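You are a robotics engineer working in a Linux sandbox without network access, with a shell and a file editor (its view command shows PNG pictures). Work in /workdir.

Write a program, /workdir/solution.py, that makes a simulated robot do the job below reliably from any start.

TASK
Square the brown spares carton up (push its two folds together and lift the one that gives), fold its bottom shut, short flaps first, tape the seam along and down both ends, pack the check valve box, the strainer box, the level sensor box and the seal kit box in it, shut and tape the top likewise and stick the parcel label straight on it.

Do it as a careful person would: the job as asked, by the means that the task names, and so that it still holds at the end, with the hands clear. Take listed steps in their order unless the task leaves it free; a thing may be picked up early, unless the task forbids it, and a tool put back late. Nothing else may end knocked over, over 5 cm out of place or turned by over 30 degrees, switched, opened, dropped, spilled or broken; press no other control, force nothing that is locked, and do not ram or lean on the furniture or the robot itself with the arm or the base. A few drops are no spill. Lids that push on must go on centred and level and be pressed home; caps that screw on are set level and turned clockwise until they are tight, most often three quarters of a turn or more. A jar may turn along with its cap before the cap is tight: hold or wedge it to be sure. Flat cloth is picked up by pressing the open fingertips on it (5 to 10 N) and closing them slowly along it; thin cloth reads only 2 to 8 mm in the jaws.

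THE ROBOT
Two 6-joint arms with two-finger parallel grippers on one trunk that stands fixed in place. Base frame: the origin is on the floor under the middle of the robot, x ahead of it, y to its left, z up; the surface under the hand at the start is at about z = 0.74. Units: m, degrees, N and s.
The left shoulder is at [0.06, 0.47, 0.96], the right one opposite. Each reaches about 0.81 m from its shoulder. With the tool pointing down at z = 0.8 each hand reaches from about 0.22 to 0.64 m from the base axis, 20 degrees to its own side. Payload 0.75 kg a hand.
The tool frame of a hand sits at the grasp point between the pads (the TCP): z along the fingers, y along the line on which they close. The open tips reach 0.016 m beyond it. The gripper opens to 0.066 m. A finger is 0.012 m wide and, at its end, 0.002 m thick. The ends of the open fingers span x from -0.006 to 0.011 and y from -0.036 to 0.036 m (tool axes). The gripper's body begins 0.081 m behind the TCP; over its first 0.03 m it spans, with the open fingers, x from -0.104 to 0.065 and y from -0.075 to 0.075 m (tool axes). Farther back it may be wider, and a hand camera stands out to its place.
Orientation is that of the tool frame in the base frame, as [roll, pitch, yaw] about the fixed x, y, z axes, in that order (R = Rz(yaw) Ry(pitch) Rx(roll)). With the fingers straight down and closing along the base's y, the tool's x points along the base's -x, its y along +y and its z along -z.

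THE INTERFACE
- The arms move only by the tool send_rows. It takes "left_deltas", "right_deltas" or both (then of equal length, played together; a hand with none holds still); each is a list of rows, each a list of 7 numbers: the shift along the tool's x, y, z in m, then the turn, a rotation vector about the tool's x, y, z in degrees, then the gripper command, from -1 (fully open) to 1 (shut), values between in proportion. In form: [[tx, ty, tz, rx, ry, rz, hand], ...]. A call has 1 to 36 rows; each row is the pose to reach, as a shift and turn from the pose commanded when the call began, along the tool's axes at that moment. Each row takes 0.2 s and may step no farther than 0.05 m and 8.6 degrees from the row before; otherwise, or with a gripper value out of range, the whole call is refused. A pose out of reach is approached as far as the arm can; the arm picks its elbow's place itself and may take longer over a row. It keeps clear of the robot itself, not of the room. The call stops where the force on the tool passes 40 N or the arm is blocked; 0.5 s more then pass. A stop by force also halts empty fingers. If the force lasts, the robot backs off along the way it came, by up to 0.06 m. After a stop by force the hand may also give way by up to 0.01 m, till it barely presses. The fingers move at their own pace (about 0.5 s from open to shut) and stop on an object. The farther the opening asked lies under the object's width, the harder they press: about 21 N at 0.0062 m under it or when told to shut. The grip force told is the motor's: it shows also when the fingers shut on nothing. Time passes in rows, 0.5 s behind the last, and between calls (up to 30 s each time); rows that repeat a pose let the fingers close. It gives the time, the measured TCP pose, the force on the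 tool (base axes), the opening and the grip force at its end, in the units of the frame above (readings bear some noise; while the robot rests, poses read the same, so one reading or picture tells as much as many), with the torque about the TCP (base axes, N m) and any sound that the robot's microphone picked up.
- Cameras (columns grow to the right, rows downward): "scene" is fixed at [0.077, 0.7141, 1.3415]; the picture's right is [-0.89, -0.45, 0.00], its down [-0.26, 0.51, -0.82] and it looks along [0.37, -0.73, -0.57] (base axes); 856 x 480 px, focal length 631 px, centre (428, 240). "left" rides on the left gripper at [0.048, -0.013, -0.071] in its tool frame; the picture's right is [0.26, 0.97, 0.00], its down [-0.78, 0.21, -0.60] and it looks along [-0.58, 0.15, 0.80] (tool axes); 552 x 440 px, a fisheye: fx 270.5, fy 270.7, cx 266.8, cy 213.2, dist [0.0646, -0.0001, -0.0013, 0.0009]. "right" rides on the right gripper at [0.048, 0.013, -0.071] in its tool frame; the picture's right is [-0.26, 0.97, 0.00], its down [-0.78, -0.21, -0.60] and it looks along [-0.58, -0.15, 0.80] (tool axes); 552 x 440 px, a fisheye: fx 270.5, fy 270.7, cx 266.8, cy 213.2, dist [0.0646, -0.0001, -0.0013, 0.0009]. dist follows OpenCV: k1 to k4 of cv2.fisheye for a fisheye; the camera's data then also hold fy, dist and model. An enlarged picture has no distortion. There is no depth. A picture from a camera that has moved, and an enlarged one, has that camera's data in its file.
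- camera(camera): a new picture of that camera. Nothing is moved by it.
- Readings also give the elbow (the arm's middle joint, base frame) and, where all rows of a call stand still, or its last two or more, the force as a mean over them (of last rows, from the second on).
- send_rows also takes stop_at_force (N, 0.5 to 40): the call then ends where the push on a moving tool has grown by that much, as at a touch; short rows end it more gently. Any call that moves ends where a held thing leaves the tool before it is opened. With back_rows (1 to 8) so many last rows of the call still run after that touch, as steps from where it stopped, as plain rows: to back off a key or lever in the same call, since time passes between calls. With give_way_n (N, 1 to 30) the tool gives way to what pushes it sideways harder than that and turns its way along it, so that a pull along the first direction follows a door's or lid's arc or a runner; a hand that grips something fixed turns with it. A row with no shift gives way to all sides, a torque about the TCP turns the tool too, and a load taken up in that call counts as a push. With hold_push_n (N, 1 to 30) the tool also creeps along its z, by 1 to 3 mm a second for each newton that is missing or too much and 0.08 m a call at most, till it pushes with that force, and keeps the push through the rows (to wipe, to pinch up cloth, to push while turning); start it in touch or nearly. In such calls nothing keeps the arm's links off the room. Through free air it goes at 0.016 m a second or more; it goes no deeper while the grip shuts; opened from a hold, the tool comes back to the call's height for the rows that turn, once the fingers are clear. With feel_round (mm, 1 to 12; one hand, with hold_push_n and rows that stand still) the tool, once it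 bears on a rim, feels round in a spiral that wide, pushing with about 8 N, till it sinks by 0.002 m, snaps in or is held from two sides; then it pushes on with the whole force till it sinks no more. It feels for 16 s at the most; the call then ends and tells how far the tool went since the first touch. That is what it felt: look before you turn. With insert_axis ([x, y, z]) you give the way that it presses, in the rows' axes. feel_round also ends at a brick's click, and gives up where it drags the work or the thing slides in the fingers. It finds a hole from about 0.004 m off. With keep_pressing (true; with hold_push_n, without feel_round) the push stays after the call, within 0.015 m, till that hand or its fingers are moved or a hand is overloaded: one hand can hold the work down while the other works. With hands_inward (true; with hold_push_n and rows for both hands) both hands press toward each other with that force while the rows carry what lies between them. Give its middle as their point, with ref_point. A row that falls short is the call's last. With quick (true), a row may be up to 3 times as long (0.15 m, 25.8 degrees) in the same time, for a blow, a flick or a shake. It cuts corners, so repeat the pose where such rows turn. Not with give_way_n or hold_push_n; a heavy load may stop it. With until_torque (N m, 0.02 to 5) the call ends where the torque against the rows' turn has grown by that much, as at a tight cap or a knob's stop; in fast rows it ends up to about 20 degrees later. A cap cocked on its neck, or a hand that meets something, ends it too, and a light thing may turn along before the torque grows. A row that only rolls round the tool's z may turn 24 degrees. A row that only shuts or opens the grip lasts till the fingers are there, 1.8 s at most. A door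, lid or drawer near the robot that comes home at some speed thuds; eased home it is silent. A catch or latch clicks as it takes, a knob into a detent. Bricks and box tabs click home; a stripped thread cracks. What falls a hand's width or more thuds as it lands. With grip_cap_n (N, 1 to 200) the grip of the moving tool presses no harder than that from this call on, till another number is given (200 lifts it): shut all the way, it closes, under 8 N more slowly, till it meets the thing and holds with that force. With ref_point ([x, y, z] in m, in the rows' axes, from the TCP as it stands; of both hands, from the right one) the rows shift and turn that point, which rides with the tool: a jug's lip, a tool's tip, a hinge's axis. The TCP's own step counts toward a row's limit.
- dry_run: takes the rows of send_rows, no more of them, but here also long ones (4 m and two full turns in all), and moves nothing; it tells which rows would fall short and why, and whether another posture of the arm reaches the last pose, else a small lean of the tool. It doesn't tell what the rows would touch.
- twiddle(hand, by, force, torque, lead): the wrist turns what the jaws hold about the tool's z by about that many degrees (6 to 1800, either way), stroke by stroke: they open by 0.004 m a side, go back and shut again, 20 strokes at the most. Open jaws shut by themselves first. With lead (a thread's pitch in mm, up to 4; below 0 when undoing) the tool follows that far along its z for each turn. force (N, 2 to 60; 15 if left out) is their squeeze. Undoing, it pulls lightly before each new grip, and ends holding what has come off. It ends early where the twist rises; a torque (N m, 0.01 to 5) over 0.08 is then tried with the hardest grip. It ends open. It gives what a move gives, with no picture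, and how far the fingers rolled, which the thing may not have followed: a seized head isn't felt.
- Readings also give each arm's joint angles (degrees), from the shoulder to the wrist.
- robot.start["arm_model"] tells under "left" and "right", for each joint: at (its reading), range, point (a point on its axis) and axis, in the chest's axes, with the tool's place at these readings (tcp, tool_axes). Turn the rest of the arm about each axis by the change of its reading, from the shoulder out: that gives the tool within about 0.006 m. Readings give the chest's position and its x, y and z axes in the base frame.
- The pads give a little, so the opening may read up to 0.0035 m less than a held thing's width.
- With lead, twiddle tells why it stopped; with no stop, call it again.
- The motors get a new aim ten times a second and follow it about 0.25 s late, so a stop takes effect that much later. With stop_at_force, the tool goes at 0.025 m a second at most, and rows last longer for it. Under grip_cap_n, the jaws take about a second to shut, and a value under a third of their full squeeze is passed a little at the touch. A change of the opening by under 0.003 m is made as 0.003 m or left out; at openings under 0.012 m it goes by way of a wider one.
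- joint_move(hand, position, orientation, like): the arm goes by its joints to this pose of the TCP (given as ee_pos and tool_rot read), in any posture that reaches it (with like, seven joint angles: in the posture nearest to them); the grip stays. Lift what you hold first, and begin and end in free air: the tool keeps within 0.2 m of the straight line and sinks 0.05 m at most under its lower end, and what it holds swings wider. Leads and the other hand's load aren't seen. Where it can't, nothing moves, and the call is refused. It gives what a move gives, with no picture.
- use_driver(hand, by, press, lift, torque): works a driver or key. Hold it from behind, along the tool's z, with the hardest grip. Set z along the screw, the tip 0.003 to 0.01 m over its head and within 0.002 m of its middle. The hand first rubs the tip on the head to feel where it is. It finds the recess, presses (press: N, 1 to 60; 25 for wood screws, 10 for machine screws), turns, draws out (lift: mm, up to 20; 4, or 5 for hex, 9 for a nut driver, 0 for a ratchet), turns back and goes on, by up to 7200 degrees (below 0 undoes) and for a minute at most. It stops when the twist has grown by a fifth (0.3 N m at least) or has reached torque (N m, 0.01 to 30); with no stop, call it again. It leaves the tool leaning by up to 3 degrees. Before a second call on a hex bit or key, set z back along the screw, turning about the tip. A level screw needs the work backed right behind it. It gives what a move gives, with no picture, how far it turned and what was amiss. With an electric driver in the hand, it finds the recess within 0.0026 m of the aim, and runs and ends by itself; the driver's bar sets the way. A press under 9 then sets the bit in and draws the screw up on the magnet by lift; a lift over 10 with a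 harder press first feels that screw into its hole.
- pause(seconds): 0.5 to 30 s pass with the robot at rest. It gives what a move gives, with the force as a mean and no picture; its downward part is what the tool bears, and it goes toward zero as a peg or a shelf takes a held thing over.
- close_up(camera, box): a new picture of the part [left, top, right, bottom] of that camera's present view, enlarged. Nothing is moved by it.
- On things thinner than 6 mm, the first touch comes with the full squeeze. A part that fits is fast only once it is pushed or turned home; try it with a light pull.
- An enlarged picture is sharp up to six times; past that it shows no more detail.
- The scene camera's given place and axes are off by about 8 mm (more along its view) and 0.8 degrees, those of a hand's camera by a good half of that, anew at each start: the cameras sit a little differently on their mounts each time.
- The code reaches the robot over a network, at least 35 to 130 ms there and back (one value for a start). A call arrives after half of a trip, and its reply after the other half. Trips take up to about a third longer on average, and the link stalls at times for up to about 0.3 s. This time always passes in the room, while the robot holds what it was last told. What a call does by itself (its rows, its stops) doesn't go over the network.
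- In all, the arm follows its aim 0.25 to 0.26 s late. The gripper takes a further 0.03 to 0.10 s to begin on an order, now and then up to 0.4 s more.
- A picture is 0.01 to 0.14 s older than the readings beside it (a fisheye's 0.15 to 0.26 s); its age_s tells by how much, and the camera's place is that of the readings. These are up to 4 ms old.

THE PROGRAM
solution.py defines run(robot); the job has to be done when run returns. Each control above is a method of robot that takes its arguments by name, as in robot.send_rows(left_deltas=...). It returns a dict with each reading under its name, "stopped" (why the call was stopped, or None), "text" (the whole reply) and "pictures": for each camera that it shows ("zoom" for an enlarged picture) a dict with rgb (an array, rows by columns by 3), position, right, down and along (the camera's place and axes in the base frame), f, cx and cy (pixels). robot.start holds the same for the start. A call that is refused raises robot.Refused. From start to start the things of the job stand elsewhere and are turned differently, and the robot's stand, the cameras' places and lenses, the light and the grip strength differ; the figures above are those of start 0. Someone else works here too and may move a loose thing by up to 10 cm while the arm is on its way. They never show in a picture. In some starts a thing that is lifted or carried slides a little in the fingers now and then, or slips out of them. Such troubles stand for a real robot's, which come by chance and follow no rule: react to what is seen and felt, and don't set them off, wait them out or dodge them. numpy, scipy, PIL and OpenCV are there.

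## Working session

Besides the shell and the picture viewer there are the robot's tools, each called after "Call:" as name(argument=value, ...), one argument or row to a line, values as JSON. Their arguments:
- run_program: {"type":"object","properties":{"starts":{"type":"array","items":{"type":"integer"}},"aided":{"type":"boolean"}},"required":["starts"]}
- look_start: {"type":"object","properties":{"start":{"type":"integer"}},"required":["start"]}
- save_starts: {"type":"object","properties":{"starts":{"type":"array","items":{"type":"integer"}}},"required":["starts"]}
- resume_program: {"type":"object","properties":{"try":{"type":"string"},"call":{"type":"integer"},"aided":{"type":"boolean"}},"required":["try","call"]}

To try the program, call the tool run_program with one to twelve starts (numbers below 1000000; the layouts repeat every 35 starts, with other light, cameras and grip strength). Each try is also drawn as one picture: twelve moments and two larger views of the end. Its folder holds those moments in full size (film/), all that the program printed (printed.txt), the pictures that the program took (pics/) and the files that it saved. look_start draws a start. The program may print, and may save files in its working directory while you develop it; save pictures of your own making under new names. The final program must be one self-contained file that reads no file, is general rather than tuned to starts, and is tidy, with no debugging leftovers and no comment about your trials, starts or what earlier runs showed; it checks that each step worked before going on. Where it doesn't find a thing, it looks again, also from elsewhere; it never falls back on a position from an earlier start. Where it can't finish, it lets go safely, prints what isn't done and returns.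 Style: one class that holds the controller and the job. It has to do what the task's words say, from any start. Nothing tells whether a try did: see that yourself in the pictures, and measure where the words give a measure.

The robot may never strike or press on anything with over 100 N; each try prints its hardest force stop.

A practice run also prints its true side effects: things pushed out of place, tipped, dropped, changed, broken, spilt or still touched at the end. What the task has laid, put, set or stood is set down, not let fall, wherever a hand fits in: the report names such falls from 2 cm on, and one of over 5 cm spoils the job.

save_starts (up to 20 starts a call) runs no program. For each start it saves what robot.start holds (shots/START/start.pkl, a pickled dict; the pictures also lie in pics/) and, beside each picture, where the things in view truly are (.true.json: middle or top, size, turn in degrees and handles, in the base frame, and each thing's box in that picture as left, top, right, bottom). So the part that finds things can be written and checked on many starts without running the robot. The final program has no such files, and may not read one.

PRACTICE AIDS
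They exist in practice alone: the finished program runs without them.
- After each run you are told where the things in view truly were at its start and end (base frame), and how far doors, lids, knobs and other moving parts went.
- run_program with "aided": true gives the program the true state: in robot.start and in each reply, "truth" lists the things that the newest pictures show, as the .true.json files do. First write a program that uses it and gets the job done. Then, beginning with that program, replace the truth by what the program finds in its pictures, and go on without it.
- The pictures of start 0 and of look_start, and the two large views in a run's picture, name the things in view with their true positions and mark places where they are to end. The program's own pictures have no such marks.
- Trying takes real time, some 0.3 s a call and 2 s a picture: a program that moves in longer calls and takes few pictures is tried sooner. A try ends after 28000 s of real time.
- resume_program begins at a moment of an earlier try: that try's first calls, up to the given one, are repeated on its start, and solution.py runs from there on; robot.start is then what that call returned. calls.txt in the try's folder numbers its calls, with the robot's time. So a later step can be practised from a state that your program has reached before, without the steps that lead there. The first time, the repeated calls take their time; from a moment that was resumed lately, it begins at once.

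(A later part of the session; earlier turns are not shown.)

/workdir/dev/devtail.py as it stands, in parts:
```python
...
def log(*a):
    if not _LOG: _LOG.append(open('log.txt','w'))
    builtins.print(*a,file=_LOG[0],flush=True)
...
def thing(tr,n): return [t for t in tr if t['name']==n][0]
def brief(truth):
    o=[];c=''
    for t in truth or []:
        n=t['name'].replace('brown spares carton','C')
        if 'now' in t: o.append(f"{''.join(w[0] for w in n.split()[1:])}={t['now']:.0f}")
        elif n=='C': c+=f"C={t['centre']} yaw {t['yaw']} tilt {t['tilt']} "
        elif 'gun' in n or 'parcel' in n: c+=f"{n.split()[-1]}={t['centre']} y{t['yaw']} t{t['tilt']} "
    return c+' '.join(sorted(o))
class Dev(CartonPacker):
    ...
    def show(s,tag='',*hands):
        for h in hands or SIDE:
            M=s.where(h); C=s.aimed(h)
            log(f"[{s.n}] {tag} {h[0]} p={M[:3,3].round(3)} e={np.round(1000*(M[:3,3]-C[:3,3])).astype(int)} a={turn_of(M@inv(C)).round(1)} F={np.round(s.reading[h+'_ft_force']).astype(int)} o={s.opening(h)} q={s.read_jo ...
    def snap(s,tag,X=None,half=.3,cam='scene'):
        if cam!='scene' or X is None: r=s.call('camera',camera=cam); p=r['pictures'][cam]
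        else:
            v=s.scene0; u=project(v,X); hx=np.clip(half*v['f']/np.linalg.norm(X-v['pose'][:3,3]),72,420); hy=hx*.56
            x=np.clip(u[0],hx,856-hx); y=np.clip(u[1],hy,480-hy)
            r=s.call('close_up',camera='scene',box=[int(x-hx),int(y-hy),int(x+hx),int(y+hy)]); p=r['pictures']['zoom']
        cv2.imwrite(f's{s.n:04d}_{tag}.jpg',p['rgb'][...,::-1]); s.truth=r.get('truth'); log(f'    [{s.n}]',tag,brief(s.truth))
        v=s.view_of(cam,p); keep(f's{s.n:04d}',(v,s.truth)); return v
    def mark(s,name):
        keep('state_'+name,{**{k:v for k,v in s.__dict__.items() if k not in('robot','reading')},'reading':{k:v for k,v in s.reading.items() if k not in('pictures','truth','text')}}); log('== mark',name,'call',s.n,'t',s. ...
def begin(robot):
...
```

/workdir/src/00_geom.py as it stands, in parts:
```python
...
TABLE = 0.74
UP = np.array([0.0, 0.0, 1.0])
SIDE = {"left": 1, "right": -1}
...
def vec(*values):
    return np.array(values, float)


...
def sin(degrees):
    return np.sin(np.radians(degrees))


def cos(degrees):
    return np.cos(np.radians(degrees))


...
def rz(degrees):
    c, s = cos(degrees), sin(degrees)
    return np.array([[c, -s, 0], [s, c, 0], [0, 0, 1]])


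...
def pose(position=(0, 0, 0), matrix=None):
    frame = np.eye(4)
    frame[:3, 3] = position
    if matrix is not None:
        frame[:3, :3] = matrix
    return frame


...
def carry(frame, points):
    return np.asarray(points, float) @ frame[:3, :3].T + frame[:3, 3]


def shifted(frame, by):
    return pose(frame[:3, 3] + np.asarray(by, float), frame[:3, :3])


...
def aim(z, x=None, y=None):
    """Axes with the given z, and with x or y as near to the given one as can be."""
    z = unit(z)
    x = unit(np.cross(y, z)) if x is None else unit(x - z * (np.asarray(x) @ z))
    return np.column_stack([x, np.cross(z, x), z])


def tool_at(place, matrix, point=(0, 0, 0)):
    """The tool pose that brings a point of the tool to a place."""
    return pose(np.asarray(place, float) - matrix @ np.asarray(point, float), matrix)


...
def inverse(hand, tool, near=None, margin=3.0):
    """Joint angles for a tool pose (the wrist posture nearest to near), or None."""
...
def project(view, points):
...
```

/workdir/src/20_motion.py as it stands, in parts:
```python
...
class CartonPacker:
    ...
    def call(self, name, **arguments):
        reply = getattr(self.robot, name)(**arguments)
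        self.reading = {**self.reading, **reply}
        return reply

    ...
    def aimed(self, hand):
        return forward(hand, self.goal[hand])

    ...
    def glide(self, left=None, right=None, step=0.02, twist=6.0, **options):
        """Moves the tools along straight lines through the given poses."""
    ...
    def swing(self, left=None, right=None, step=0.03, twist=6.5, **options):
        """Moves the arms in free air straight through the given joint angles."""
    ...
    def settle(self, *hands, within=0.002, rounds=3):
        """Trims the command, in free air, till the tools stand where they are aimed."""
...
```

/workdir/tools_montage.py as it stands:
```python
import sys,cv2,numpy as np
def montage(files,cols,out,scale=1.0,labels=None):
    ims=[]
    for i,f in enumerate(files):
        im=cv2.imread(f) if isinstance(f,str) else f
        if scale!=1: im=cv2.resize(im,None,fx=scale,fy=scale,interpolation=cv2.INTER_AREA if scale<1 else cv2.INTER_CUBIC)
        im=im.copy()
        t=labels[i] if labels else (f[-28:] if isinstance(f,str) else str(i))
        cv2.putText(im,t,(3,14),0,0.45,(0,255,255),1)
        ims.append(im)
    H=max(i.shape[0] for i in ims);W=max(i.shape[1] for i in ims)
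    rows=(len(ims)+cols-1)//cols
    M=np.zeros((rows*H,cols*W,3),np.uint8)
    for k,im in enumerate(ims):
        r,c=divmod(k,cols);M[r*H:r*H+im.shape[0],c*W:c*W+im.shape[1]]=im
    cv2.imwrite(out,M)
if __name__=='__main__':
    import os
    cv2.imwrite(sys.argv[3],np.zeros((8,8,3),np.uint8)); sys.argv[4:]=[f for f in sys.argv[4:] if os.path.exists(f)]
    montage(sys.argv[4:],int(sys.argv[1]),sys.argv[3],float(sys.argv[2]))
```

```bash
cd /workdir; cat runs/011_start14/log.txt; cat runs/011_start22/log.txt; python3 tools_montage.py 3 0.7 tmp/m.png runs/011_start14/s*.jpg; python3 tools_montage.py 3 0.7 tmp/m2.png runs/011_start22/s*.jpg
```

```text
[4] above l p=[ 0.414 -0.039  0.777] e=[2 1 1] a=[ 0.1 -0.3  0.1] F=[-3  3  5] o=0.066 q=[ 47  51  74  51  35 -77]
[4] above r p=[ 0.429 -0.467  0.778] e=[2 0 1] a=[-0.1 -0.  -0.1] F=[ 1 -1  6] o=0.066 q=[ -12   28  114   31   50 -126]
[6] settled l p=[ 0.413 -0.04   0.775] e=[ 1  0 -1] a=[-0.1  0.1  0.3] F=[-6  7  3] o=0.066 q=[ 47  51  74  52  35 -78]
[6] settled r p=[ 0.427 -0.467  0.776] e=[ 0  0 -1] a=[-0.1  0.1  0. ] F=[ 4 -1  4] o=0.066 q=[ -12   28  114   31   49 -126]
[7] down l p=[ 0.413 -0.041  0.758] e=[ 1 -1  4] a=[-0.2  0.2  0. ] F=[-9 11  8] o=0.0658 q=[ 47  54  72  54  34 -80]
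[7] down r p=[ 0.426 -0.466  0.758] e=[-1  0  3] a=[-0.1  0.1  0. ] F=[-5  0 11] o=0.066 q=[ -12   30  114   32   47 -128]
[8] in l p=[ 0.415 -0.056  0.757] e=[2 1 3] a=[-0.4 -0.2  0. ] F=[-11  15   8] o=0.066 q=[ 48  56  68  51  34 -76]
[8] in r p=[ 0.427 -0.444  0.759] e=[1 0 4] a=[-0.  -0.6  0.2] F=[ 4 -2  2] o=0.066 q=[  -8   30  115   34   45 -127]
    [9] in C=[0.417, -0.177, 0.742] yaw -88.0 tilt 0 label=[0.577, 0.062, 0.815] y-93.0 t0 bbf=0 btf=0 bw=178 fbf=0 ftf=0 lbf=0 ltf=0 lw=2 rtf=-0
    [10] inR C=[0.417, -0.177, 0.742] yaw -88.0 tilt 0 label=[0.577, 0.062, 0.815] y-93.0 t0 bbf=0 btf=0 bw=178 lbf=0 ltf=0 lw=2 rbf=-0 rtf=-0 rw=2
[11] in2 l p=[ 0.415 -0.057  0.758] e=[3 1 4] a=[-0.4 -0.3 -0.1] F=[-9 14  7] o=0.066 q=[ 48  56  68  51  35 -76]
[11] in2 r p=[ 0.427 -0.443  0.758] e=[ 1 -9  1] a=[-0.4 -0.6 -0.1] F=[ 11 -13  -4] o=0.066 q=[  -8   30  115   34   44 -126]
    [12] in2R C=[0.418, -0.176, 0.742] yaw -88.0 tilt 0 label=[0.577, 0.062, 0.815] y-93.0 t0 bbf=0 btf=0 bw=178 lbf=0 ltf=0 lw=2 rbf=-0 rtf=-0 rw=2
[13] 15 l p=[ 0.415 -0.056  0.757] e=[2 1 2] a=[-0.2 -0.1 -0.1] F=[-13  18   9] o=0.066 q=[ 48  56  68  50  35 -76]
[13] 15 r p=[ 0.425 -0.441  0.789] e=[ -1 -11  -3] a=[-1.1 -0.5 -0.3] F=[  4 -10 -10] o=0.0658 q=[  -9   25  115   34   50 -125]
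    [14] c15 C=[0.417, -0.176, 0.752] yaw -88.0 tilt 5 label=[0.577, 0.062, 0.815] y-93.0 t0 bbf=0 bw=178 fbf=0 lbf=0 ltf=0 lw=2 rbf=-0 rtf=-0 rw=2
[15] 45 l p=[ 0.416 -0.054  0.757] e=[4 3 2] a=[-0.   0.3 -0. ] F=[-9 20 12] o=0.066 q=[ 48  56  68  50  35 -76]
[15] 45 r p=[ 0.428 -0.428  0.855] e=[  3 -32   1] a=[-2.9 -2.3 -0.3] F=[  0 -29   1] o=0.0658 q=[  -9   17  114   35   59 -122]
    [16] c45 C=[0.419, -0.171, 0.771] yaw -88.0 tilt 16 label=[0.577, 0.062, 0.815] y-93.0 t0 bw=178 fbf=0 ftf=0 lbf=0 ltf=0 lw=2 rbf=-0 rtf=-0 rw=2
STOP 17 stopped in row 6 (right hand): the force on the tool passed its limit at 40 N (the readings are from after the stop); the commanded pose is now the measured one
[17] 90 l p=[ 0.417 -0.053  0.757] e=[4 4 3] a=[0.1 0.4 0. ] F=[0 2 1] o=0.066 q=[ 48  56  68  50  36 -75]
[17] 90 r p=[ 0.43  -0.422  0.874] e=[0 0 0] a=[0. 0. 0.] F=[-1  1  1] o=0.066 q=[  -9   15  114   37   61 -122]
    [18] c90 C=[0.42, -0.168, 0.777] yaw -88.0 tilt 19 label=[0.577, 0.062, 0.815] y-93.0 t0 bw=178 fbf=0 ftf=0 lbf=0 ltf=0 lw=2 rbf=-0 rtf=-0 rw=2
== mark up call 18 t 21.2 wall 21
    [20] free C=[0.42, -0.177, 0.742] yaw -88.0 tilt 0 label=[0.577, 0.062, 0.815] y-93.0 t0 gun=[0.493, -0.593, 0.769] y12.0 t0 fbf=0 ftf=0 lbf=0 ltf=0 lw=2 rbf=0 rw=2
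    [22] free10 C=[0.42, -0.177, 0.742] yaw -88.0 tilt 0 label=[0.577, 0.062, 0.815] y-93.0 t0 gun=[0.493, -0.593, 0.769] y12.0 t0 fbf=0 ftf=0 lbf=0 ltf=0 lw=2 rbf=0 rw=2
    [4] g C=[0.444, -0.166, 0.742] yaw -89.0 tilt 0 label=[0.639, 0.126, 0.815] y-85.0 t0 gun=[0.611, -0.48, 0.769] y28.0 t0 bbf=0 btf=0 bw=178 rbf=-0 rw=2
[-20.0215  41.3913 110.9325 -70.2369 -40.3209  32.2503]
[-15.0003  24.143  102.8192  44.1974  34.1339 -76.2046]
[ -17.6229   29.4788  109.1734   79.258    30.9588 -113.3793]
[6] pre r p=[ 0.565 -0.524  0.836] e=[1 0 1] a=[-0.1 -0.3  0.1] F=[4 1 4] o=0.066 q=[-20  30 113 -82 -39  50]
    [7] pre C=[0.444, -0.166, 0.742] yaw -89.0 tilt 0 label=[0.639, 0.126, 0.815] y-85.0 t0 gun=[0.611, -0.48, 0.769] y28.0 t0 bbf=0 btf=0 bw=178 ftf=0 ltf=0 rbf=-0 rtf=-0 rw=2
[9] at r p=[ 0.564 -0.525  0.765] e=[ 0 -1  0] a=[-0.1 -0.3  0.2] F=[-10   3   9] o=0.066 q=[-20  41 112 -71 -41  36]
[10] shut r p=[ 0.564 -0.525  0.765] e=[ 0 -1  0] a=[-0.1 -0.4  0.1] F=[-8  2  7] o=0.0216 q=[-20  41 111 -70 -41  36]
    [11] shut C=[0.444, -0.166, 0.742] yaw -89.0 tilt 0 label=[0.639, 0.126, 0.815] y-85.0 t0 gun=[0.614, -0.479, 0.769] y28.0 t0 bbf=0 btf=0 bw=178 ftf=0 ltf=0 rbf=-0 rtf=-0 rw=2
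== mark grip call 11 t 18.5 wall 14
[12] lift r p=[ 0.561 -0.523  0.871] e=[ -4   1 -14] a=[0.2 1.6 0.3] F=[  2  -2 -12] o=0.0216 q=[-20  24 113 -92 -38  63]
    [13] lift C=[0.444, -0.166, 0.742] yaw -89.0 tilt 0 label=[0.639, 0.126, 0.815] y-85.0 t0 gun=[0.61, -0.478, 0.874] y28.0 t2 bbf=0 btf=0 bw=178 ftf=0 ltf=0 rbf=-0 rtf=-0 rw=2
    [14] lift C=[0.444, -0.166, 0.742] yaw -89.0 tilt 0 label=[0.639, 0.126, 0.815] y-85.0 t0 gun=[0.61, -0.478, 0.874] y28.0 t2 bbf=0 btf=0 bw=178 ftf=0 ltf=0 rbf=-0 rtf=-0 rw=2
[15] hang r p=[ 0.501 -0.399  1.091] e=[ 1  1 -9] a=[-0.6  1.2  0.2] F=[  3   2 -10] o=0.0216 q=[  9  20  57  -1 104 -15]
    [16] hang C=[0.444, -0.166, 0.742] yaw -89.0 tilt 0 label=[0.639, 0.126, 0.815] y-85.0 t0 gun=[0.525, -0.367, 1.039] y28.0 t57 bbf=0 btf=0 bw=178 ftf=0 ltf=0 lw=2 rbf=-0 rw=2
    [17] hang C=[0.444, -0.166, 0.742] yaw -89.0 tilt 0 label=[0.639, 0.126, 0.815] y-85.0 t0 gun=[0.525, -0.367, 1.039] y28.0 t57 bbf=0 btf=0 bw=178 ftf=0 ltf=0 lw=2 rbf=-0 rw=2
```

View /workdir/tmp/m.png

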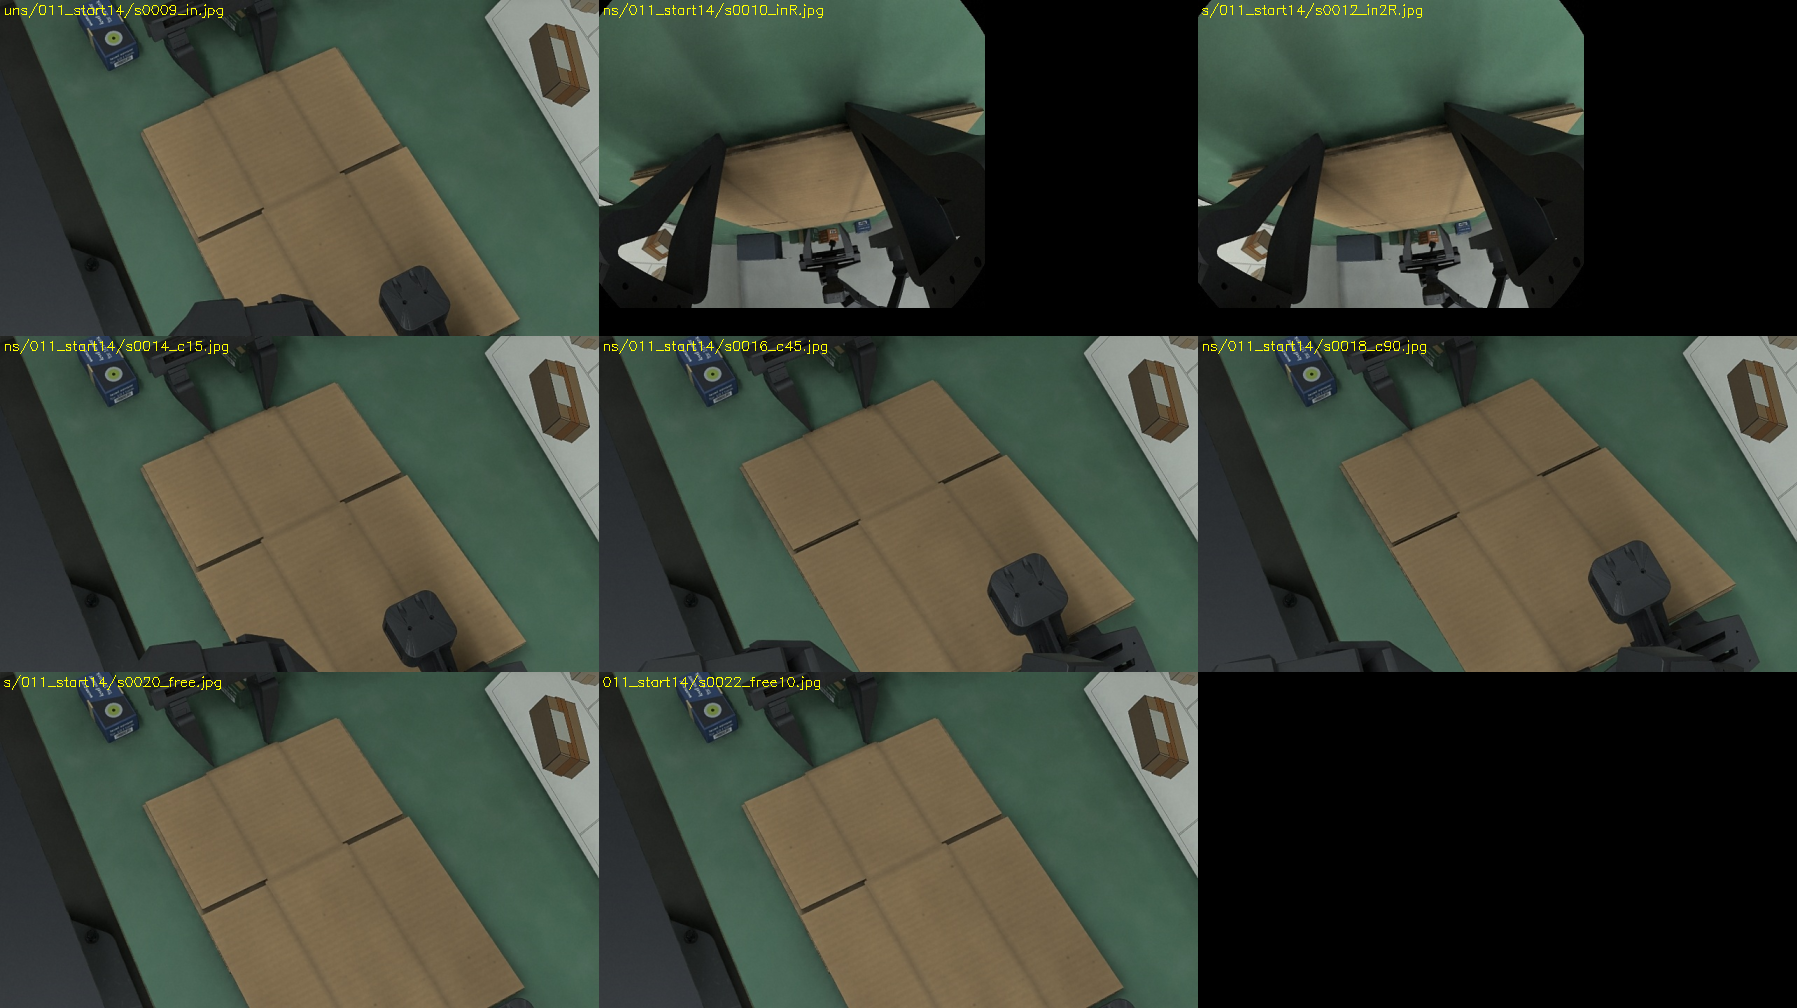

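View /workdir/tmp/m2.png

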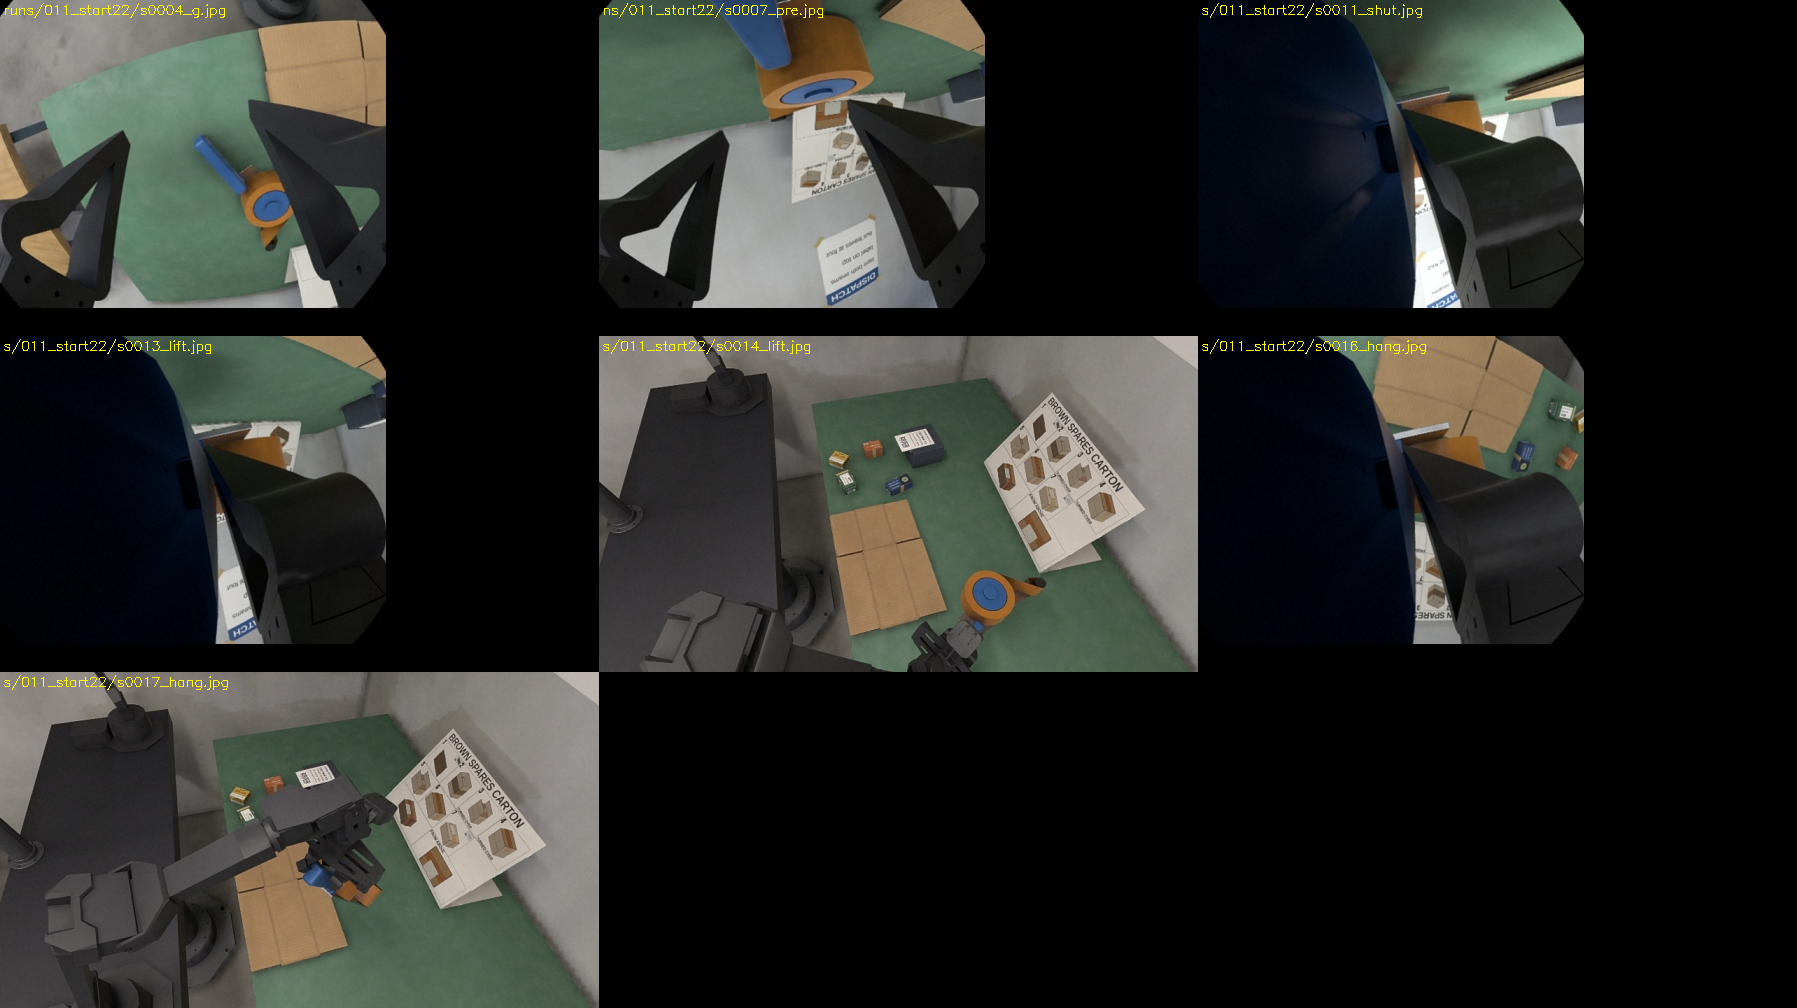

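```bash
cd /workdir; cat > dev/x2.py <<'E'
def zoom(c,tag,cam,box):
    r=c.call('close_up',camera=cam,box=box); cv2.imwrite(f's{c.n:04d}_{tag}.jpg',r['pictures']['zoom']['rgb'][...,::-1]); return r
def run(robot):
    c=begin(robot)
    t=thing(c.truth0,'brown spares carton'); C=pose((*t['centre'][:2],TABLE),rz(t['yaw'])); ex,ey=C[:3,0],C[:3,1]; mid=carry(C,(.03,0,.06))
    tip=vec(.006,0,.016)
    L=lambda x,z,a=40: tool_at(carry(C,(x,0,z)),aim(ex*sin(a)-UP*cos(a),-ex),tip); R=lambda x,z,a=22: tool_at(carry(C,(x,0,z)),aim(-ex*sin(a)-UP*cos(a),ex),tip)
    c.swing(inverse('left',L(-.135,.12)),inverse('right',R(.285,.12)))
    c.glide(L(-.135,.02),R(.285,.02,40),rest=1); c.settle('left','right')
    c.glide(L(-.135,-.002),R(.285,-.002,40),step=.006,rest=1); c.show('down')
    c.glide(L(-.125,-.002),R(.275,-.002,40),step=.005,rest=1); c.show('in')
    c.mark('down')
    for h,x in(('left',-.11),('right',.26)):
        v=c.snap('v',cam=h)
        for y in(-.045,0,.045):
            u=project(v,carry(C,(x,y,.005))); w=60
            zoom(c,h,h,[int(u[0]-w),int(u[1]-w*.8),int(u[0]+w),int(u[1]+w*.8)])
E
./mk dev/x2.py
```

```text
(no output)
```

Call:
run_program(
  starts=[14],
  aided=true,
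)

```text
start 14: the program ran to its end; ended at 12 s after 15 calls; force stops 0; side effects: none; picture: runs/012_start14/film.png
truly, at the start (base frame, m): brown spares carton middle [0.417, -0.181, 0.742], turned -88.0 degrees; check valve box middle [0.47, 0.027, 0.757], turned -165.0 degrees; brown spares carton inside top [0.375, -0.183, 0.818], turned -88.0 degrees; strainer box middle [0.405, 0.126, 0.76], turned 55.0 degrees; level sensor box middle [0.302, 0.059, 0.755], turned 96.0 degrees; seal kit box middle [0.488, 0.253, 0.754], turned 151.0 degrees; parcel label middle [0.577, 0.062, 0.815], turned -93.0 degrees; brown spares carton left bottom flap middle [0.333, -0.149, 0.748], turned to 0.0 degrees (shut 90.0, open 0.0); brown spares carton left wall middle [0.415, -0.146, 0.748], turned to 2.0 degrees (shut 90.0, open 0.0); brown spares carton front bottom flap middle [0.33, -0.185, 0.742], turned to 0.0 degrees (shut 90.0, open 0.0); brown spares carton left top flap middle [0.498, -0.143, 0.748], turned to 0.0 degrees (shut 90.0, open 0.0); brown spares carton front top flap middle [0.503, -0.178, 0.742], turned to 0.0 degrees (shut 90.0, open 0.0); brown spares carton back bottom flap middle [0.336, -0.334, 0.751], turned to 0.0 degrees (shut 90.0, open 0.0); brown spares carton back wall middle [0.422, -0.331, 0.751], turned to 178.0 degrees (shut 90.0, open 0.0); brown spares carton back top flap middle [0.508, -0.328, 0.751], turned to 0.0 degrees (shut 90.0, open 0.0); label feeder middle [0.603, 0.061, 0.777], turned -93.0 degrees
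truly, at the end (base frame, m): brown spares carton middle [0.417, -0.181, 0.742], turned -88.0 degrees; check valve box middle [0.47, 0.027, 0.757], turned -165.0 degrees; brown spares carton inside top [0.375, -0.183, 0.818], turned -88.0 degrees; strainer box middle [0.405, 0.126, 0.76], turned 55.0 degrees; level sensor box middle [0.302, 0.059, 0.755], turned 96.0 degrees; seal kit box middle [0.488, 0.253, 0.754], turned 151.0 degrees; parcel label middle [0.577, 0.062, 0.815], turned -93.0 degrees; brown spares carton left wall middle [0.415, -0.146, 0.748], turned to 2.0 degrees (shut 90.0, open 0.0); brown spares carton right wall middle [0.423, -0.367, 0.744], turned to 2.0 degrees (shut 90.0, open 0.0); brown spares carton left bottom flap middle [0.333, -0.149, 0.748], turned to 0.0 degrees (shut 90.0, open 0.0); brown spares carton left top flap middle [0.498, -0.143, 0.748], turned to 0.0 degrees (shut 90.0, open 0.0); brown spares carton right bottom flap middle [0.341, -0.369, 0.744], turned to -0.0 degrees (shut 90.0, open 0.0); brown spares carton right top flap middle [0.506, -0.363, 0.744], turned to -0.0 degrees (shut 90.0, open 0.0); brown spares carton back wall middle [0.422, -0.331, 0.751], turned to 178.0 degrees (shut 90.0, open 0.0); blue tape gun middle [0.493, -0.593, 0.769], turned 12.0 degrees; brown spares carton front bottom flap middle [0.33, -0.185, 0.742], turned to 0.0 degrees (shut 90.0, open 0.0)
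truly, parts that move: brown spares carton left bottom flap turns from 90 (shut) to 0 (open) degrees: 0 at the start, 0 to 0 on the way, 0 at the end; brown spares carton left wall turns from 90 (shut) to 0 (open) degrees: 2 at the start, 2 to 2 on the way, 2 at the end; brown spares carton front bottom flap turns from 90 (shut) to 0 (open) degrees: 0 at the start, 0 to 0 on the way, 0 at the end; brown spares carton left top flap turns from 90 (shut) to 0 (open) degrees: 0 at the start, 0 to 0 on the way, 0 at the end; brown spares carton front top flap turns from 90 (shut) to 0 (open) degrees: 0 at the start, 0 to 0 on the way, 0 at the end; brown spares carton back bottom flap turns from 90 (shut) to 0 (open) degrees: 0 at the start, 0 to 0 on the way, 0 at the end; brown spares carton back wall turns from 90 (shut) to 0 (open) degrees: 178 at the start, 178 to 178 on the way, 178 at the end; brown spares carton back top flap turns from 90 (shut) to 0 (open) degrees: 0 at the start, 0 to 0 on the way, 0 at the end
```

```bash
cd /workdir; D=$(./last); cat $D/log.txt; python3 tools_montage.py 4 0.85 tmp/m.png $D/s*.jpg
```

```text
[6] down l p=[ 0.412 -0.041  0.757] e=[ 0 -1  3] a=[-0.1  0.  -0.2] F=[-10  11   8] o=0.0658 q=[ 47  54  73  53  34 -80]
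[6] down r p=[ 0.428 -0.471  0.758] e=[1 0 3] a=[-0.1  0.   0. ] F=[-14   3  12] o=0.066 q=[ -20   38  109   45   61 -144]
[7] in l p=[ 0.414 -0.049  0.757] e=[2 2 3] a=[-0.1 -0.1  0.2] F=[-10  13   8] o=0.066 q=[ 48  55  70  52  34 -78]
[7] in r p=[ 0.428 -0.472  0.758] e=[  2 -10   3] a=[-0.3 -0.1 -0.6] F=[  5 -17   9] o=0.066 q=[ -20   37  109   46   61 -144]
== mark down call 7 t 11.7 wall 5
    [8] v C=[0.417, -0.181, 0.742] yaw -88.0 tilt 0 label=[0.577, 0.062, 0.815] y-93.0 t0 gun=[0.493, -0.593, 0.769] y12.0 t0 bbf=0 btf=0 bw=178 fbf=0 ftf=0 lbf=0 ltf=0 lw=2
    [12] v C=[0.417, -0.181, 0.742] yaw -88.0 tilt 0 label=[0.577, 0.062, 0.815] y-93.0 t0 gun=[0.493, -0.593, 0.769] y12.0 t0 bw=178 fbf=0 lbf=0 ltf=0 lw=2 rbf=-0 rtf=-0 rw=2
```

View /workdir/tmp/m.png

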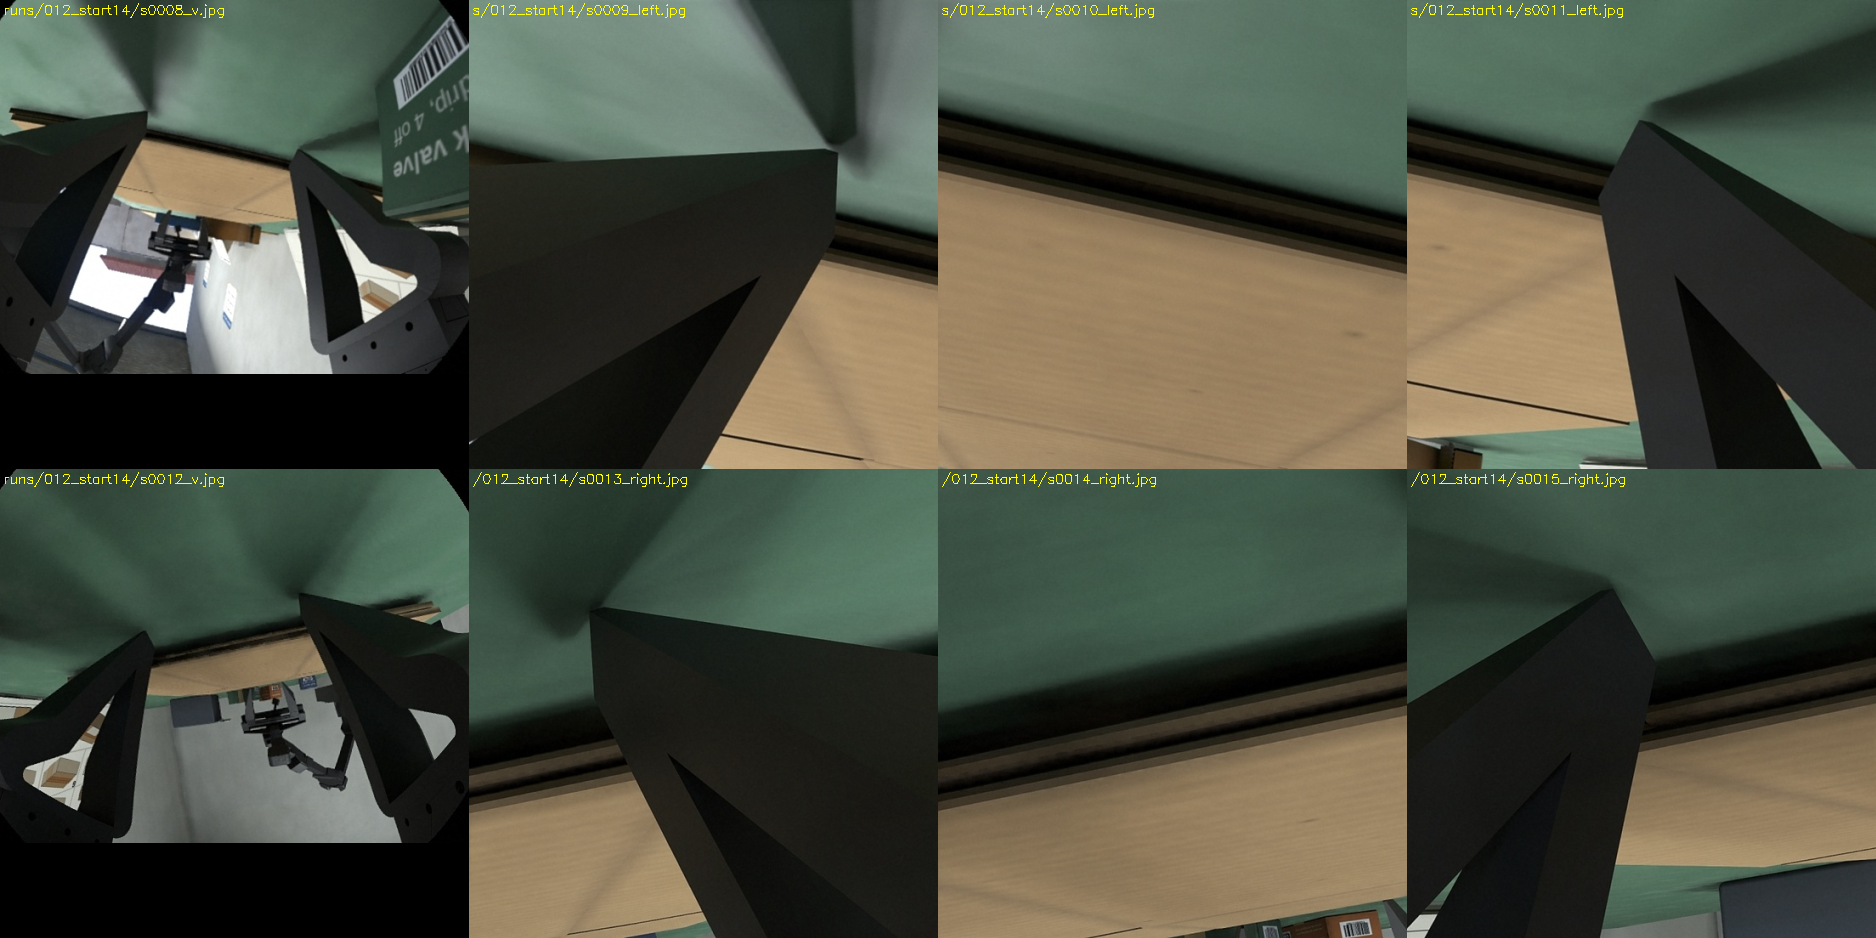

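```bash
cd /workdir; cat > dev/x2.py <<'E'
def peek(c,tag,X):
    u=project(c.scene0,X); x=int(np.clip(u[0],100,756)); y=int(np.clip(u[1],60,420))
    r=c.call('close_up',camera='scene',box=[x-100,y-60,x+100,y+60]); c.truth=r['truth']; log('   ',tag,brief(c.truth))
    cv2.imwrite(f's{c.n:04d}_{tag}.jpg',r['pictures']['zoom']['rgb'][...,::-1])
def run(robot):
    c=begin(robot)
    t=thing(c.truth0,'brown spares carton'); C=pose((*t['centre'][:2],TABLE),rz(t['yaw'])); ex,ey=C[:3,0],C[:3,1]; mid=carry(C,(.03,0,.03))
    def chisel(hand,x,z,a):
        s=SIDE[hand]; R=aim(s*ex*sin(a)-UP*cos(a),-ey)
        up=np.sign(R[2,1])
        return tool_at(carry(C,(x,0,z)),R,(0,up*.002,.016))
    L=lambda x,z,a=40: chisel('left',x,z,a); R=lambda x,z,a=40: chisel('right',x,z,a)
    c.swing(inverse('left',L(-.135,.12)),inverse('right',R(.285,.12)),grips={'left':.9,'right':.9})
    c.glide(L(-.13,.02),R(.28,.02),rest=1); c.settle('left','right'); c.show('above')
    for zl,zr in((.0025,.0087),(.001,.006),(.001,.011),(.004,.0087)):
        log('=====',zl,zr)
        c.glide(L(-.122,zl),R(.272,zr),step=.006,rest=1); c.settle('left','right',within=.001); c.show('down')
        c.glide(L(-.108,zl),R(.258,zr),step=.004,rest=1); c.show('touch')
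        c.glide(L(-.10,zl),R(.24,zr),step=.004,rest=1); c.show('push'); peek(c,'push',mid); c.snap('L',cam='left'); c.snap('R',cam='right')
        c.glide(right=R(.234,zr+.04),step=.005,rest=1); c.show('lift'); peek(c,'lift',mid)
        if thing(c.truth,'brown spares carton left wall')['now']>4: c.mark('open'); break
        c.glide(right=R(.24,zr+.005),step=.01); c.glide(L(-.125,.01),R(.275,.012),step=.01,rest=1); peek(c,'back',mid)
        t=thing(c.truth,'brown spares carton'); C=pose((*t['centre'][:2],TABLE),rz(t['yaw']))
E
./mk dev/x2.py
```

```text
(no output)
```

Call:
run_program(
  starts=[14],
  aided=true,
)

```text
start 14: the program ran to its end; ended at 17 s after 14 calls; force stops 1, the hardest at 40 N; side effects: pk carton is still touched; pk carton right is still touched; pk carton back is still touched; pk carton left is still touched; pk valve is still touched; picture: runs/013_start14/film.png
truly, at the start (base frame, m): brown spares carton middle [0.417, -0.181, 0.742], turned -88.0 degrees; check valve box middle [0.47, 0.027, 0.757], turned -165.0 degrees; brown spares carton inside top [0.375, -0.183, 0.818], turned -88.0 degrees; strainer box middle [0.405, 0.126, 0.76], turned 55.0 degrees; level sensor box middle [0.302, 0.059, 0.755], turned 96.0 degrees; seal kit box middle [0.488, 0.253, 0.754], turned 151.0 degrees; parcel label middle [0.577, 0.062, 0.815], turned -93.0 degrees; brown spares carton left bottom flap middle [0.333, -0.149, 0.748], turned to 0.0 degrees (shut 90.0, open 0.0); brown spares carton left wall middle [0.415, -0.146, 0.748], turned to 2.0 degrees (shut 90.0, open 0.0); brown spares carton front bottom flap middle [0.33, -0.185, 0.742], turned to 0.0 degrees (shut 90.0, open 0.0); brown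 spares carton left top flap middle [0.498, -0.143, 0.748], turned to 0.0 degrees (shut 90.0, open 0.0); brown spares carton front top flap middle [0.503, -0.178, 0.742], turned to 0.0 degrees (shut 90.0, open 0.0); brown spares carton back bottom flap middle [0.336, -0.334, 0.751], turned to 0.0 degrees (shut 90.0, open 0.0); brown spares carton back wall middle [0.422, -0.331, 0.751], turned to 178.0 degrees (shut 90.0, open 0.0); brown spares carton back top flap middle [0.508, -0.328, 0.751], turned to 0.0 degrees (shut 90.0, open 0.0); label feeder middle [0.603, 0.061, 0.777], turned -93.0 degrees
truly, at the end (base frame, m): brown spares carton middle [0.423, -0.178, 0.742], turned -88.0 degrees; check valve box middle [0.47, 0.027, 0.757], turned -165.0 degrees; brown spares carton inside top [0.381, -0.179, 0.818], turned -88.0 degrees; strainer box middle [0.405, 0.126, 0.76], turned 55.0 degrees; level sensor box middle [0.302, 0.059, 0.755], turned 96.0 degrees; seal kit box middle [0.488, 0.253, 0.754], turned 151.0 degrees; parcel label middle [0.577, 0.062, 0.815], turned -93.0 degrees; brown spares carton left wall middle [0.422, -0.138, 0.771], turned to 19.9 degrees (shut 90.0, open 0.0); brown spares carton right wall middle [0.428, -0.359, 0.767], turned to 19.8 degrees (shut 90.0, open 0.0); brown spares carton left bottom flap middle [0.339, -0.14, 0.771], turned to 0.0 degrees (shut 90.0, open 0.0); brown spares carton left top flap middle [0.504, -0.136, 0.771], turned to 0.0 degrees (shut 90.0, open 0.0); brown spares carton right bottom flap middle [0.346, -0.362, 0.767], turned to -0.0 degrees (shut 90.0, open 0.0); brown spares carton back wall middle [0.427, -0.319, 0.797], turned to 160.2 degrees (shut 90.0, open 0.0); brown spares carton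 right top flap middle [0.511, -0.357, 0.767], turned to -0.0 degrees (shut 90.0, open 0.0); brown spares carton back bottom flap middle [0.341, -0.322, 0.797], turned to 0.0 degrees (shut 90.0, open 0.0); brown spares carton front bottom flap middle [0.337, -0.181, 0.742], turned to 0.0 degrees (shut 90.0, open 0.0)
truly, parts that move: brown spares carton left bottom flap turns from 90 (shut) to 0 (open) degrees: 0 at the start, 0 to 0 on the way, 0 at the end; brown spares carton left wall turns from 90 (shut) to 0 (open) degrees: 2 at the start, 2 to 19.9 on the way, 19.9 at the end; brown spares carton front bottom flap turns from 90 (shut) to 0 (open) degrees: 0 at the start, 0 to 0 on the way, 0 at the end; brown spares carton left top flap turns from 90 (shut) to 0 (open) degrees: 0 at the start, 0 to 0 on the way, 0 at the end; brown spares carton front top flap turns from 90 (shut) to 0 (open) degrees: 0 at the start, 0 to 0 on the way, 0 at the end; brown spares carton back bottom flap turns from 90 (shut) to 0 (open) degrees: 0 at the start, 0 to 0 on the way, 0 at the end; brown spares carton back wall turns from 90 (shut) to 0 (open) degrees: 178 at the start, 160.2 to 178 on the way, 160.2 at the end; brown spares carton back top flap turns from 90 (shut) to 0 (open) degrees: 0 at the start, 0 to 0 on the way, 0 at the end
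```

```bash
cd /workdir; D=$(./last); cat $D/log.txt | sed 's/label=[^]]*] y[-0-9.]* t0//'; python3 tools_montage.py 5 0.45 tmp/m.png $D/s*.jpg
```

```text
[4] above l p=[ 0.412 -0.038  0.772] e=[0 1 1] a=[0.1 0.3 0. ] F=[-9 10  6] o=0.0042 q=[47 52 74 52 35 12]
[4] above r p=[ 0.427 -0.472  0.772] e=[0 0 1] a=[-0.   0.1  0.1] F=[-6  0  6] o=0.0032 q=[-20  35 109  44  63 -53]
===== 0.0025 0.0087
[7] down l p=[ 0.413 -0.048  0.754] e=[ 1 -1  0] a=[-0.2 -0.3 -0.1] F=[ 5 -4  3] o=0.004 q=[48 55 71 53 34 11]
[7] down r p=[ 0.427 -0.464  0.76 ] e=[0 0 0] a=[-0.1 -0.2  0.2] F=[ 3 -2  4] o=0.0032 q=[-19  37 110  46  61 -54]
[8] touch l p=[ 0.413 -0.058  0.754] e=[1 3 0] a=[-0.3  0.   0.4] F=[-11  14   8] o=0.0042 q=[48 56 68 51 34 14]
[8] touch r p=[ 0.426 -0.452  0.758] e=[ 0 -1 -2] a=[ 0.2  0.4 -0. ] F=[ 8 -5 -3] o=0.003 q=[-17  37 110  47  60 -53]
STOP 9 stopped in row 6 (left hand): the force on the tool passed its limit at 40 N (the readings are from after the stop); the commanded pose is now the measured one
[9] push l p=[ 0.417 -0.06   0.753] e=[0 0 0] a=[0. 0. 0.] F=[-1  2  2] o=0.0016 q=[48 57 66 48 36 17]
[9] push r p=[ 0.428 -0.451  0.759] e=[0 0 0] a=[0. 0. 0.] F=[0 0 0] o=0.0029 q=[-17  36 112  48  58 -54]
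    push C=[0.42, -0.181, 0.742] yaw -88.0 tilt 0  gun=[0.493, -0.593, 0.769] y12.0 t0 bbf=0 btf=0 bw=178 fbf=0 ftf=0 lbf=0 ltf=0 lw=2
    [11] L C=[0.42, -0.181, 0.742] yaw -88.0 tilt 0  gun=[0.493, -0.593, 0.769] y12.0 t0 bbf=0 btf=0 bw=178 fbf=0 ftf=0 lbf=0 ltf=0 lw=2
    [12] R C=[0.42, -0.181, 0.742] yaw -88.0 tilt 0  bbf=0 bw=178 fbf=0 ftf=0 lbf=0 ltf=0 lw=2 rbf=-0 rw=2
[13] lift l p=[ 0.42  -0.057  0.752] e=[3 2 0] a=[ 0.2 -0.2  0.1] F=[4 1 3] o=0.0001 q=[48 57 66 48 36 17]
[13] lift r p=[ 0.43  -0.439  0.804] e=[  5 -12   4] a=[-0.8 -1.1 -1. ] F=[ 10 -13  -7] o=0.0013 q=[-15  29 113  47  61 -48]
    lift C=[0.423, -0.178, 0.742] yaw -88.0 tilt 0  bbf=0 bw=160 fbf=0 ftf=0 lbf=0 ltf=0 lw=20 rbf=-0 rw=20
== mark open call 14 t 16.9 wall 16
```

View /workdir/tmp/m.png

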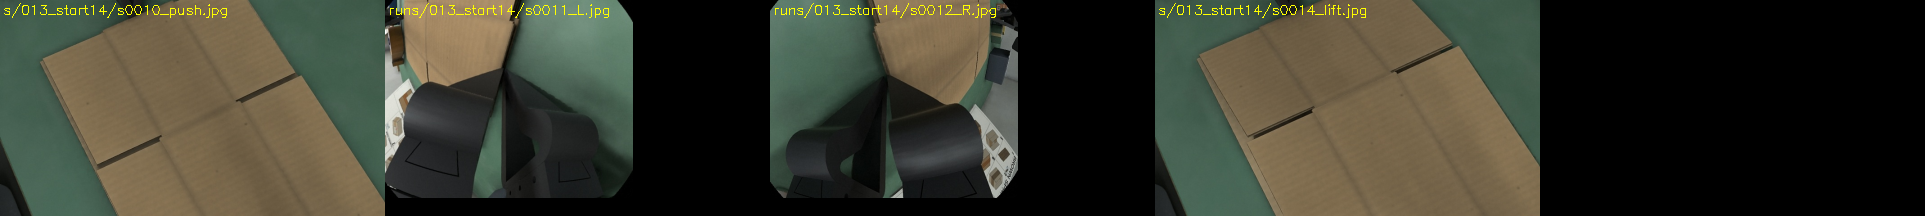

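```bash
cd /workdir
cat >> dev/devtail.py <<'E'
def peek(c,tag,X,w=170):
    u=project(c.scene0,X); h=int(w*.6); x=int(np.clip(u[0],w,856-w)); y=int(np.clip(u[1],h,480-h))
    r=c.call('close_up',camera='scene',box=[x-w,y-h,x+w,y+h]); c.truth=r.get('truth'); log(f'    [{c.n}]',tag,brief(c.truth))
    cv2.imwrite(f's{c.n:04d}_{tag}.jpg',r['pictures']['zoom']['rgb'][...,::-1])
E
sed -i "s/elif 'gun' in n or 'parcel' in n:/elif any(w in n for w in WATCH):/; s/^def brief/WATCH=[]\ndef brief/" dev/devtail.py
cat > dev/x2.py <<'E'
def run(robot):
    c=begin(robot)
    t=thing(c.truth,'brown spares carton'); C=pose((*t['centre'][:2],TABLE),rz(t['yaw'])); ex,ey=C[:3,0],C[:3,1]; mid=carry(C,(.0,0,.08))
    def chisel(hand,x,z,a):
        s=SIDE[hand]; R=aim(s*ex*sin(a)-UP*cos(a),-ey)
        up=np.sign(R[2,1])
        return tool_at(carry(C,(x,0,z)),R,(0,up*.002,.016))
    L=lambda x,z,a=40: chisel('left',x,z,a); R=lambda x,z,a=40: chisel('right',x,z,a)
    arc=lambda a,r=.143: R(.11+r*cos(a),.0035+r*sin(a),40+max(0,a-30)*.5)
    c.glide(right=[arc(a) for a in range(22,61,4)],rest=1); c.show(60); peek(c,'60',mid,250)
    c.glide(right=[arc(a,.146) for a in range(62,91,4)],rest=1); c.show(90); peek(c,'90',mid,250)
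    c.mark('sq')
    c.glide(right=shifted(c.aimed('right'),ex*.16-UP*.01),step=.008,rest=1); c.show('free'); peek(c,'free',mid,250)
    c.call('pause',seconds=15); peek(c,'free15',mid,250)
    c.mark('free')
E
./mk dev/x2.py 013_start14 open
```

```text
resume call 14
```

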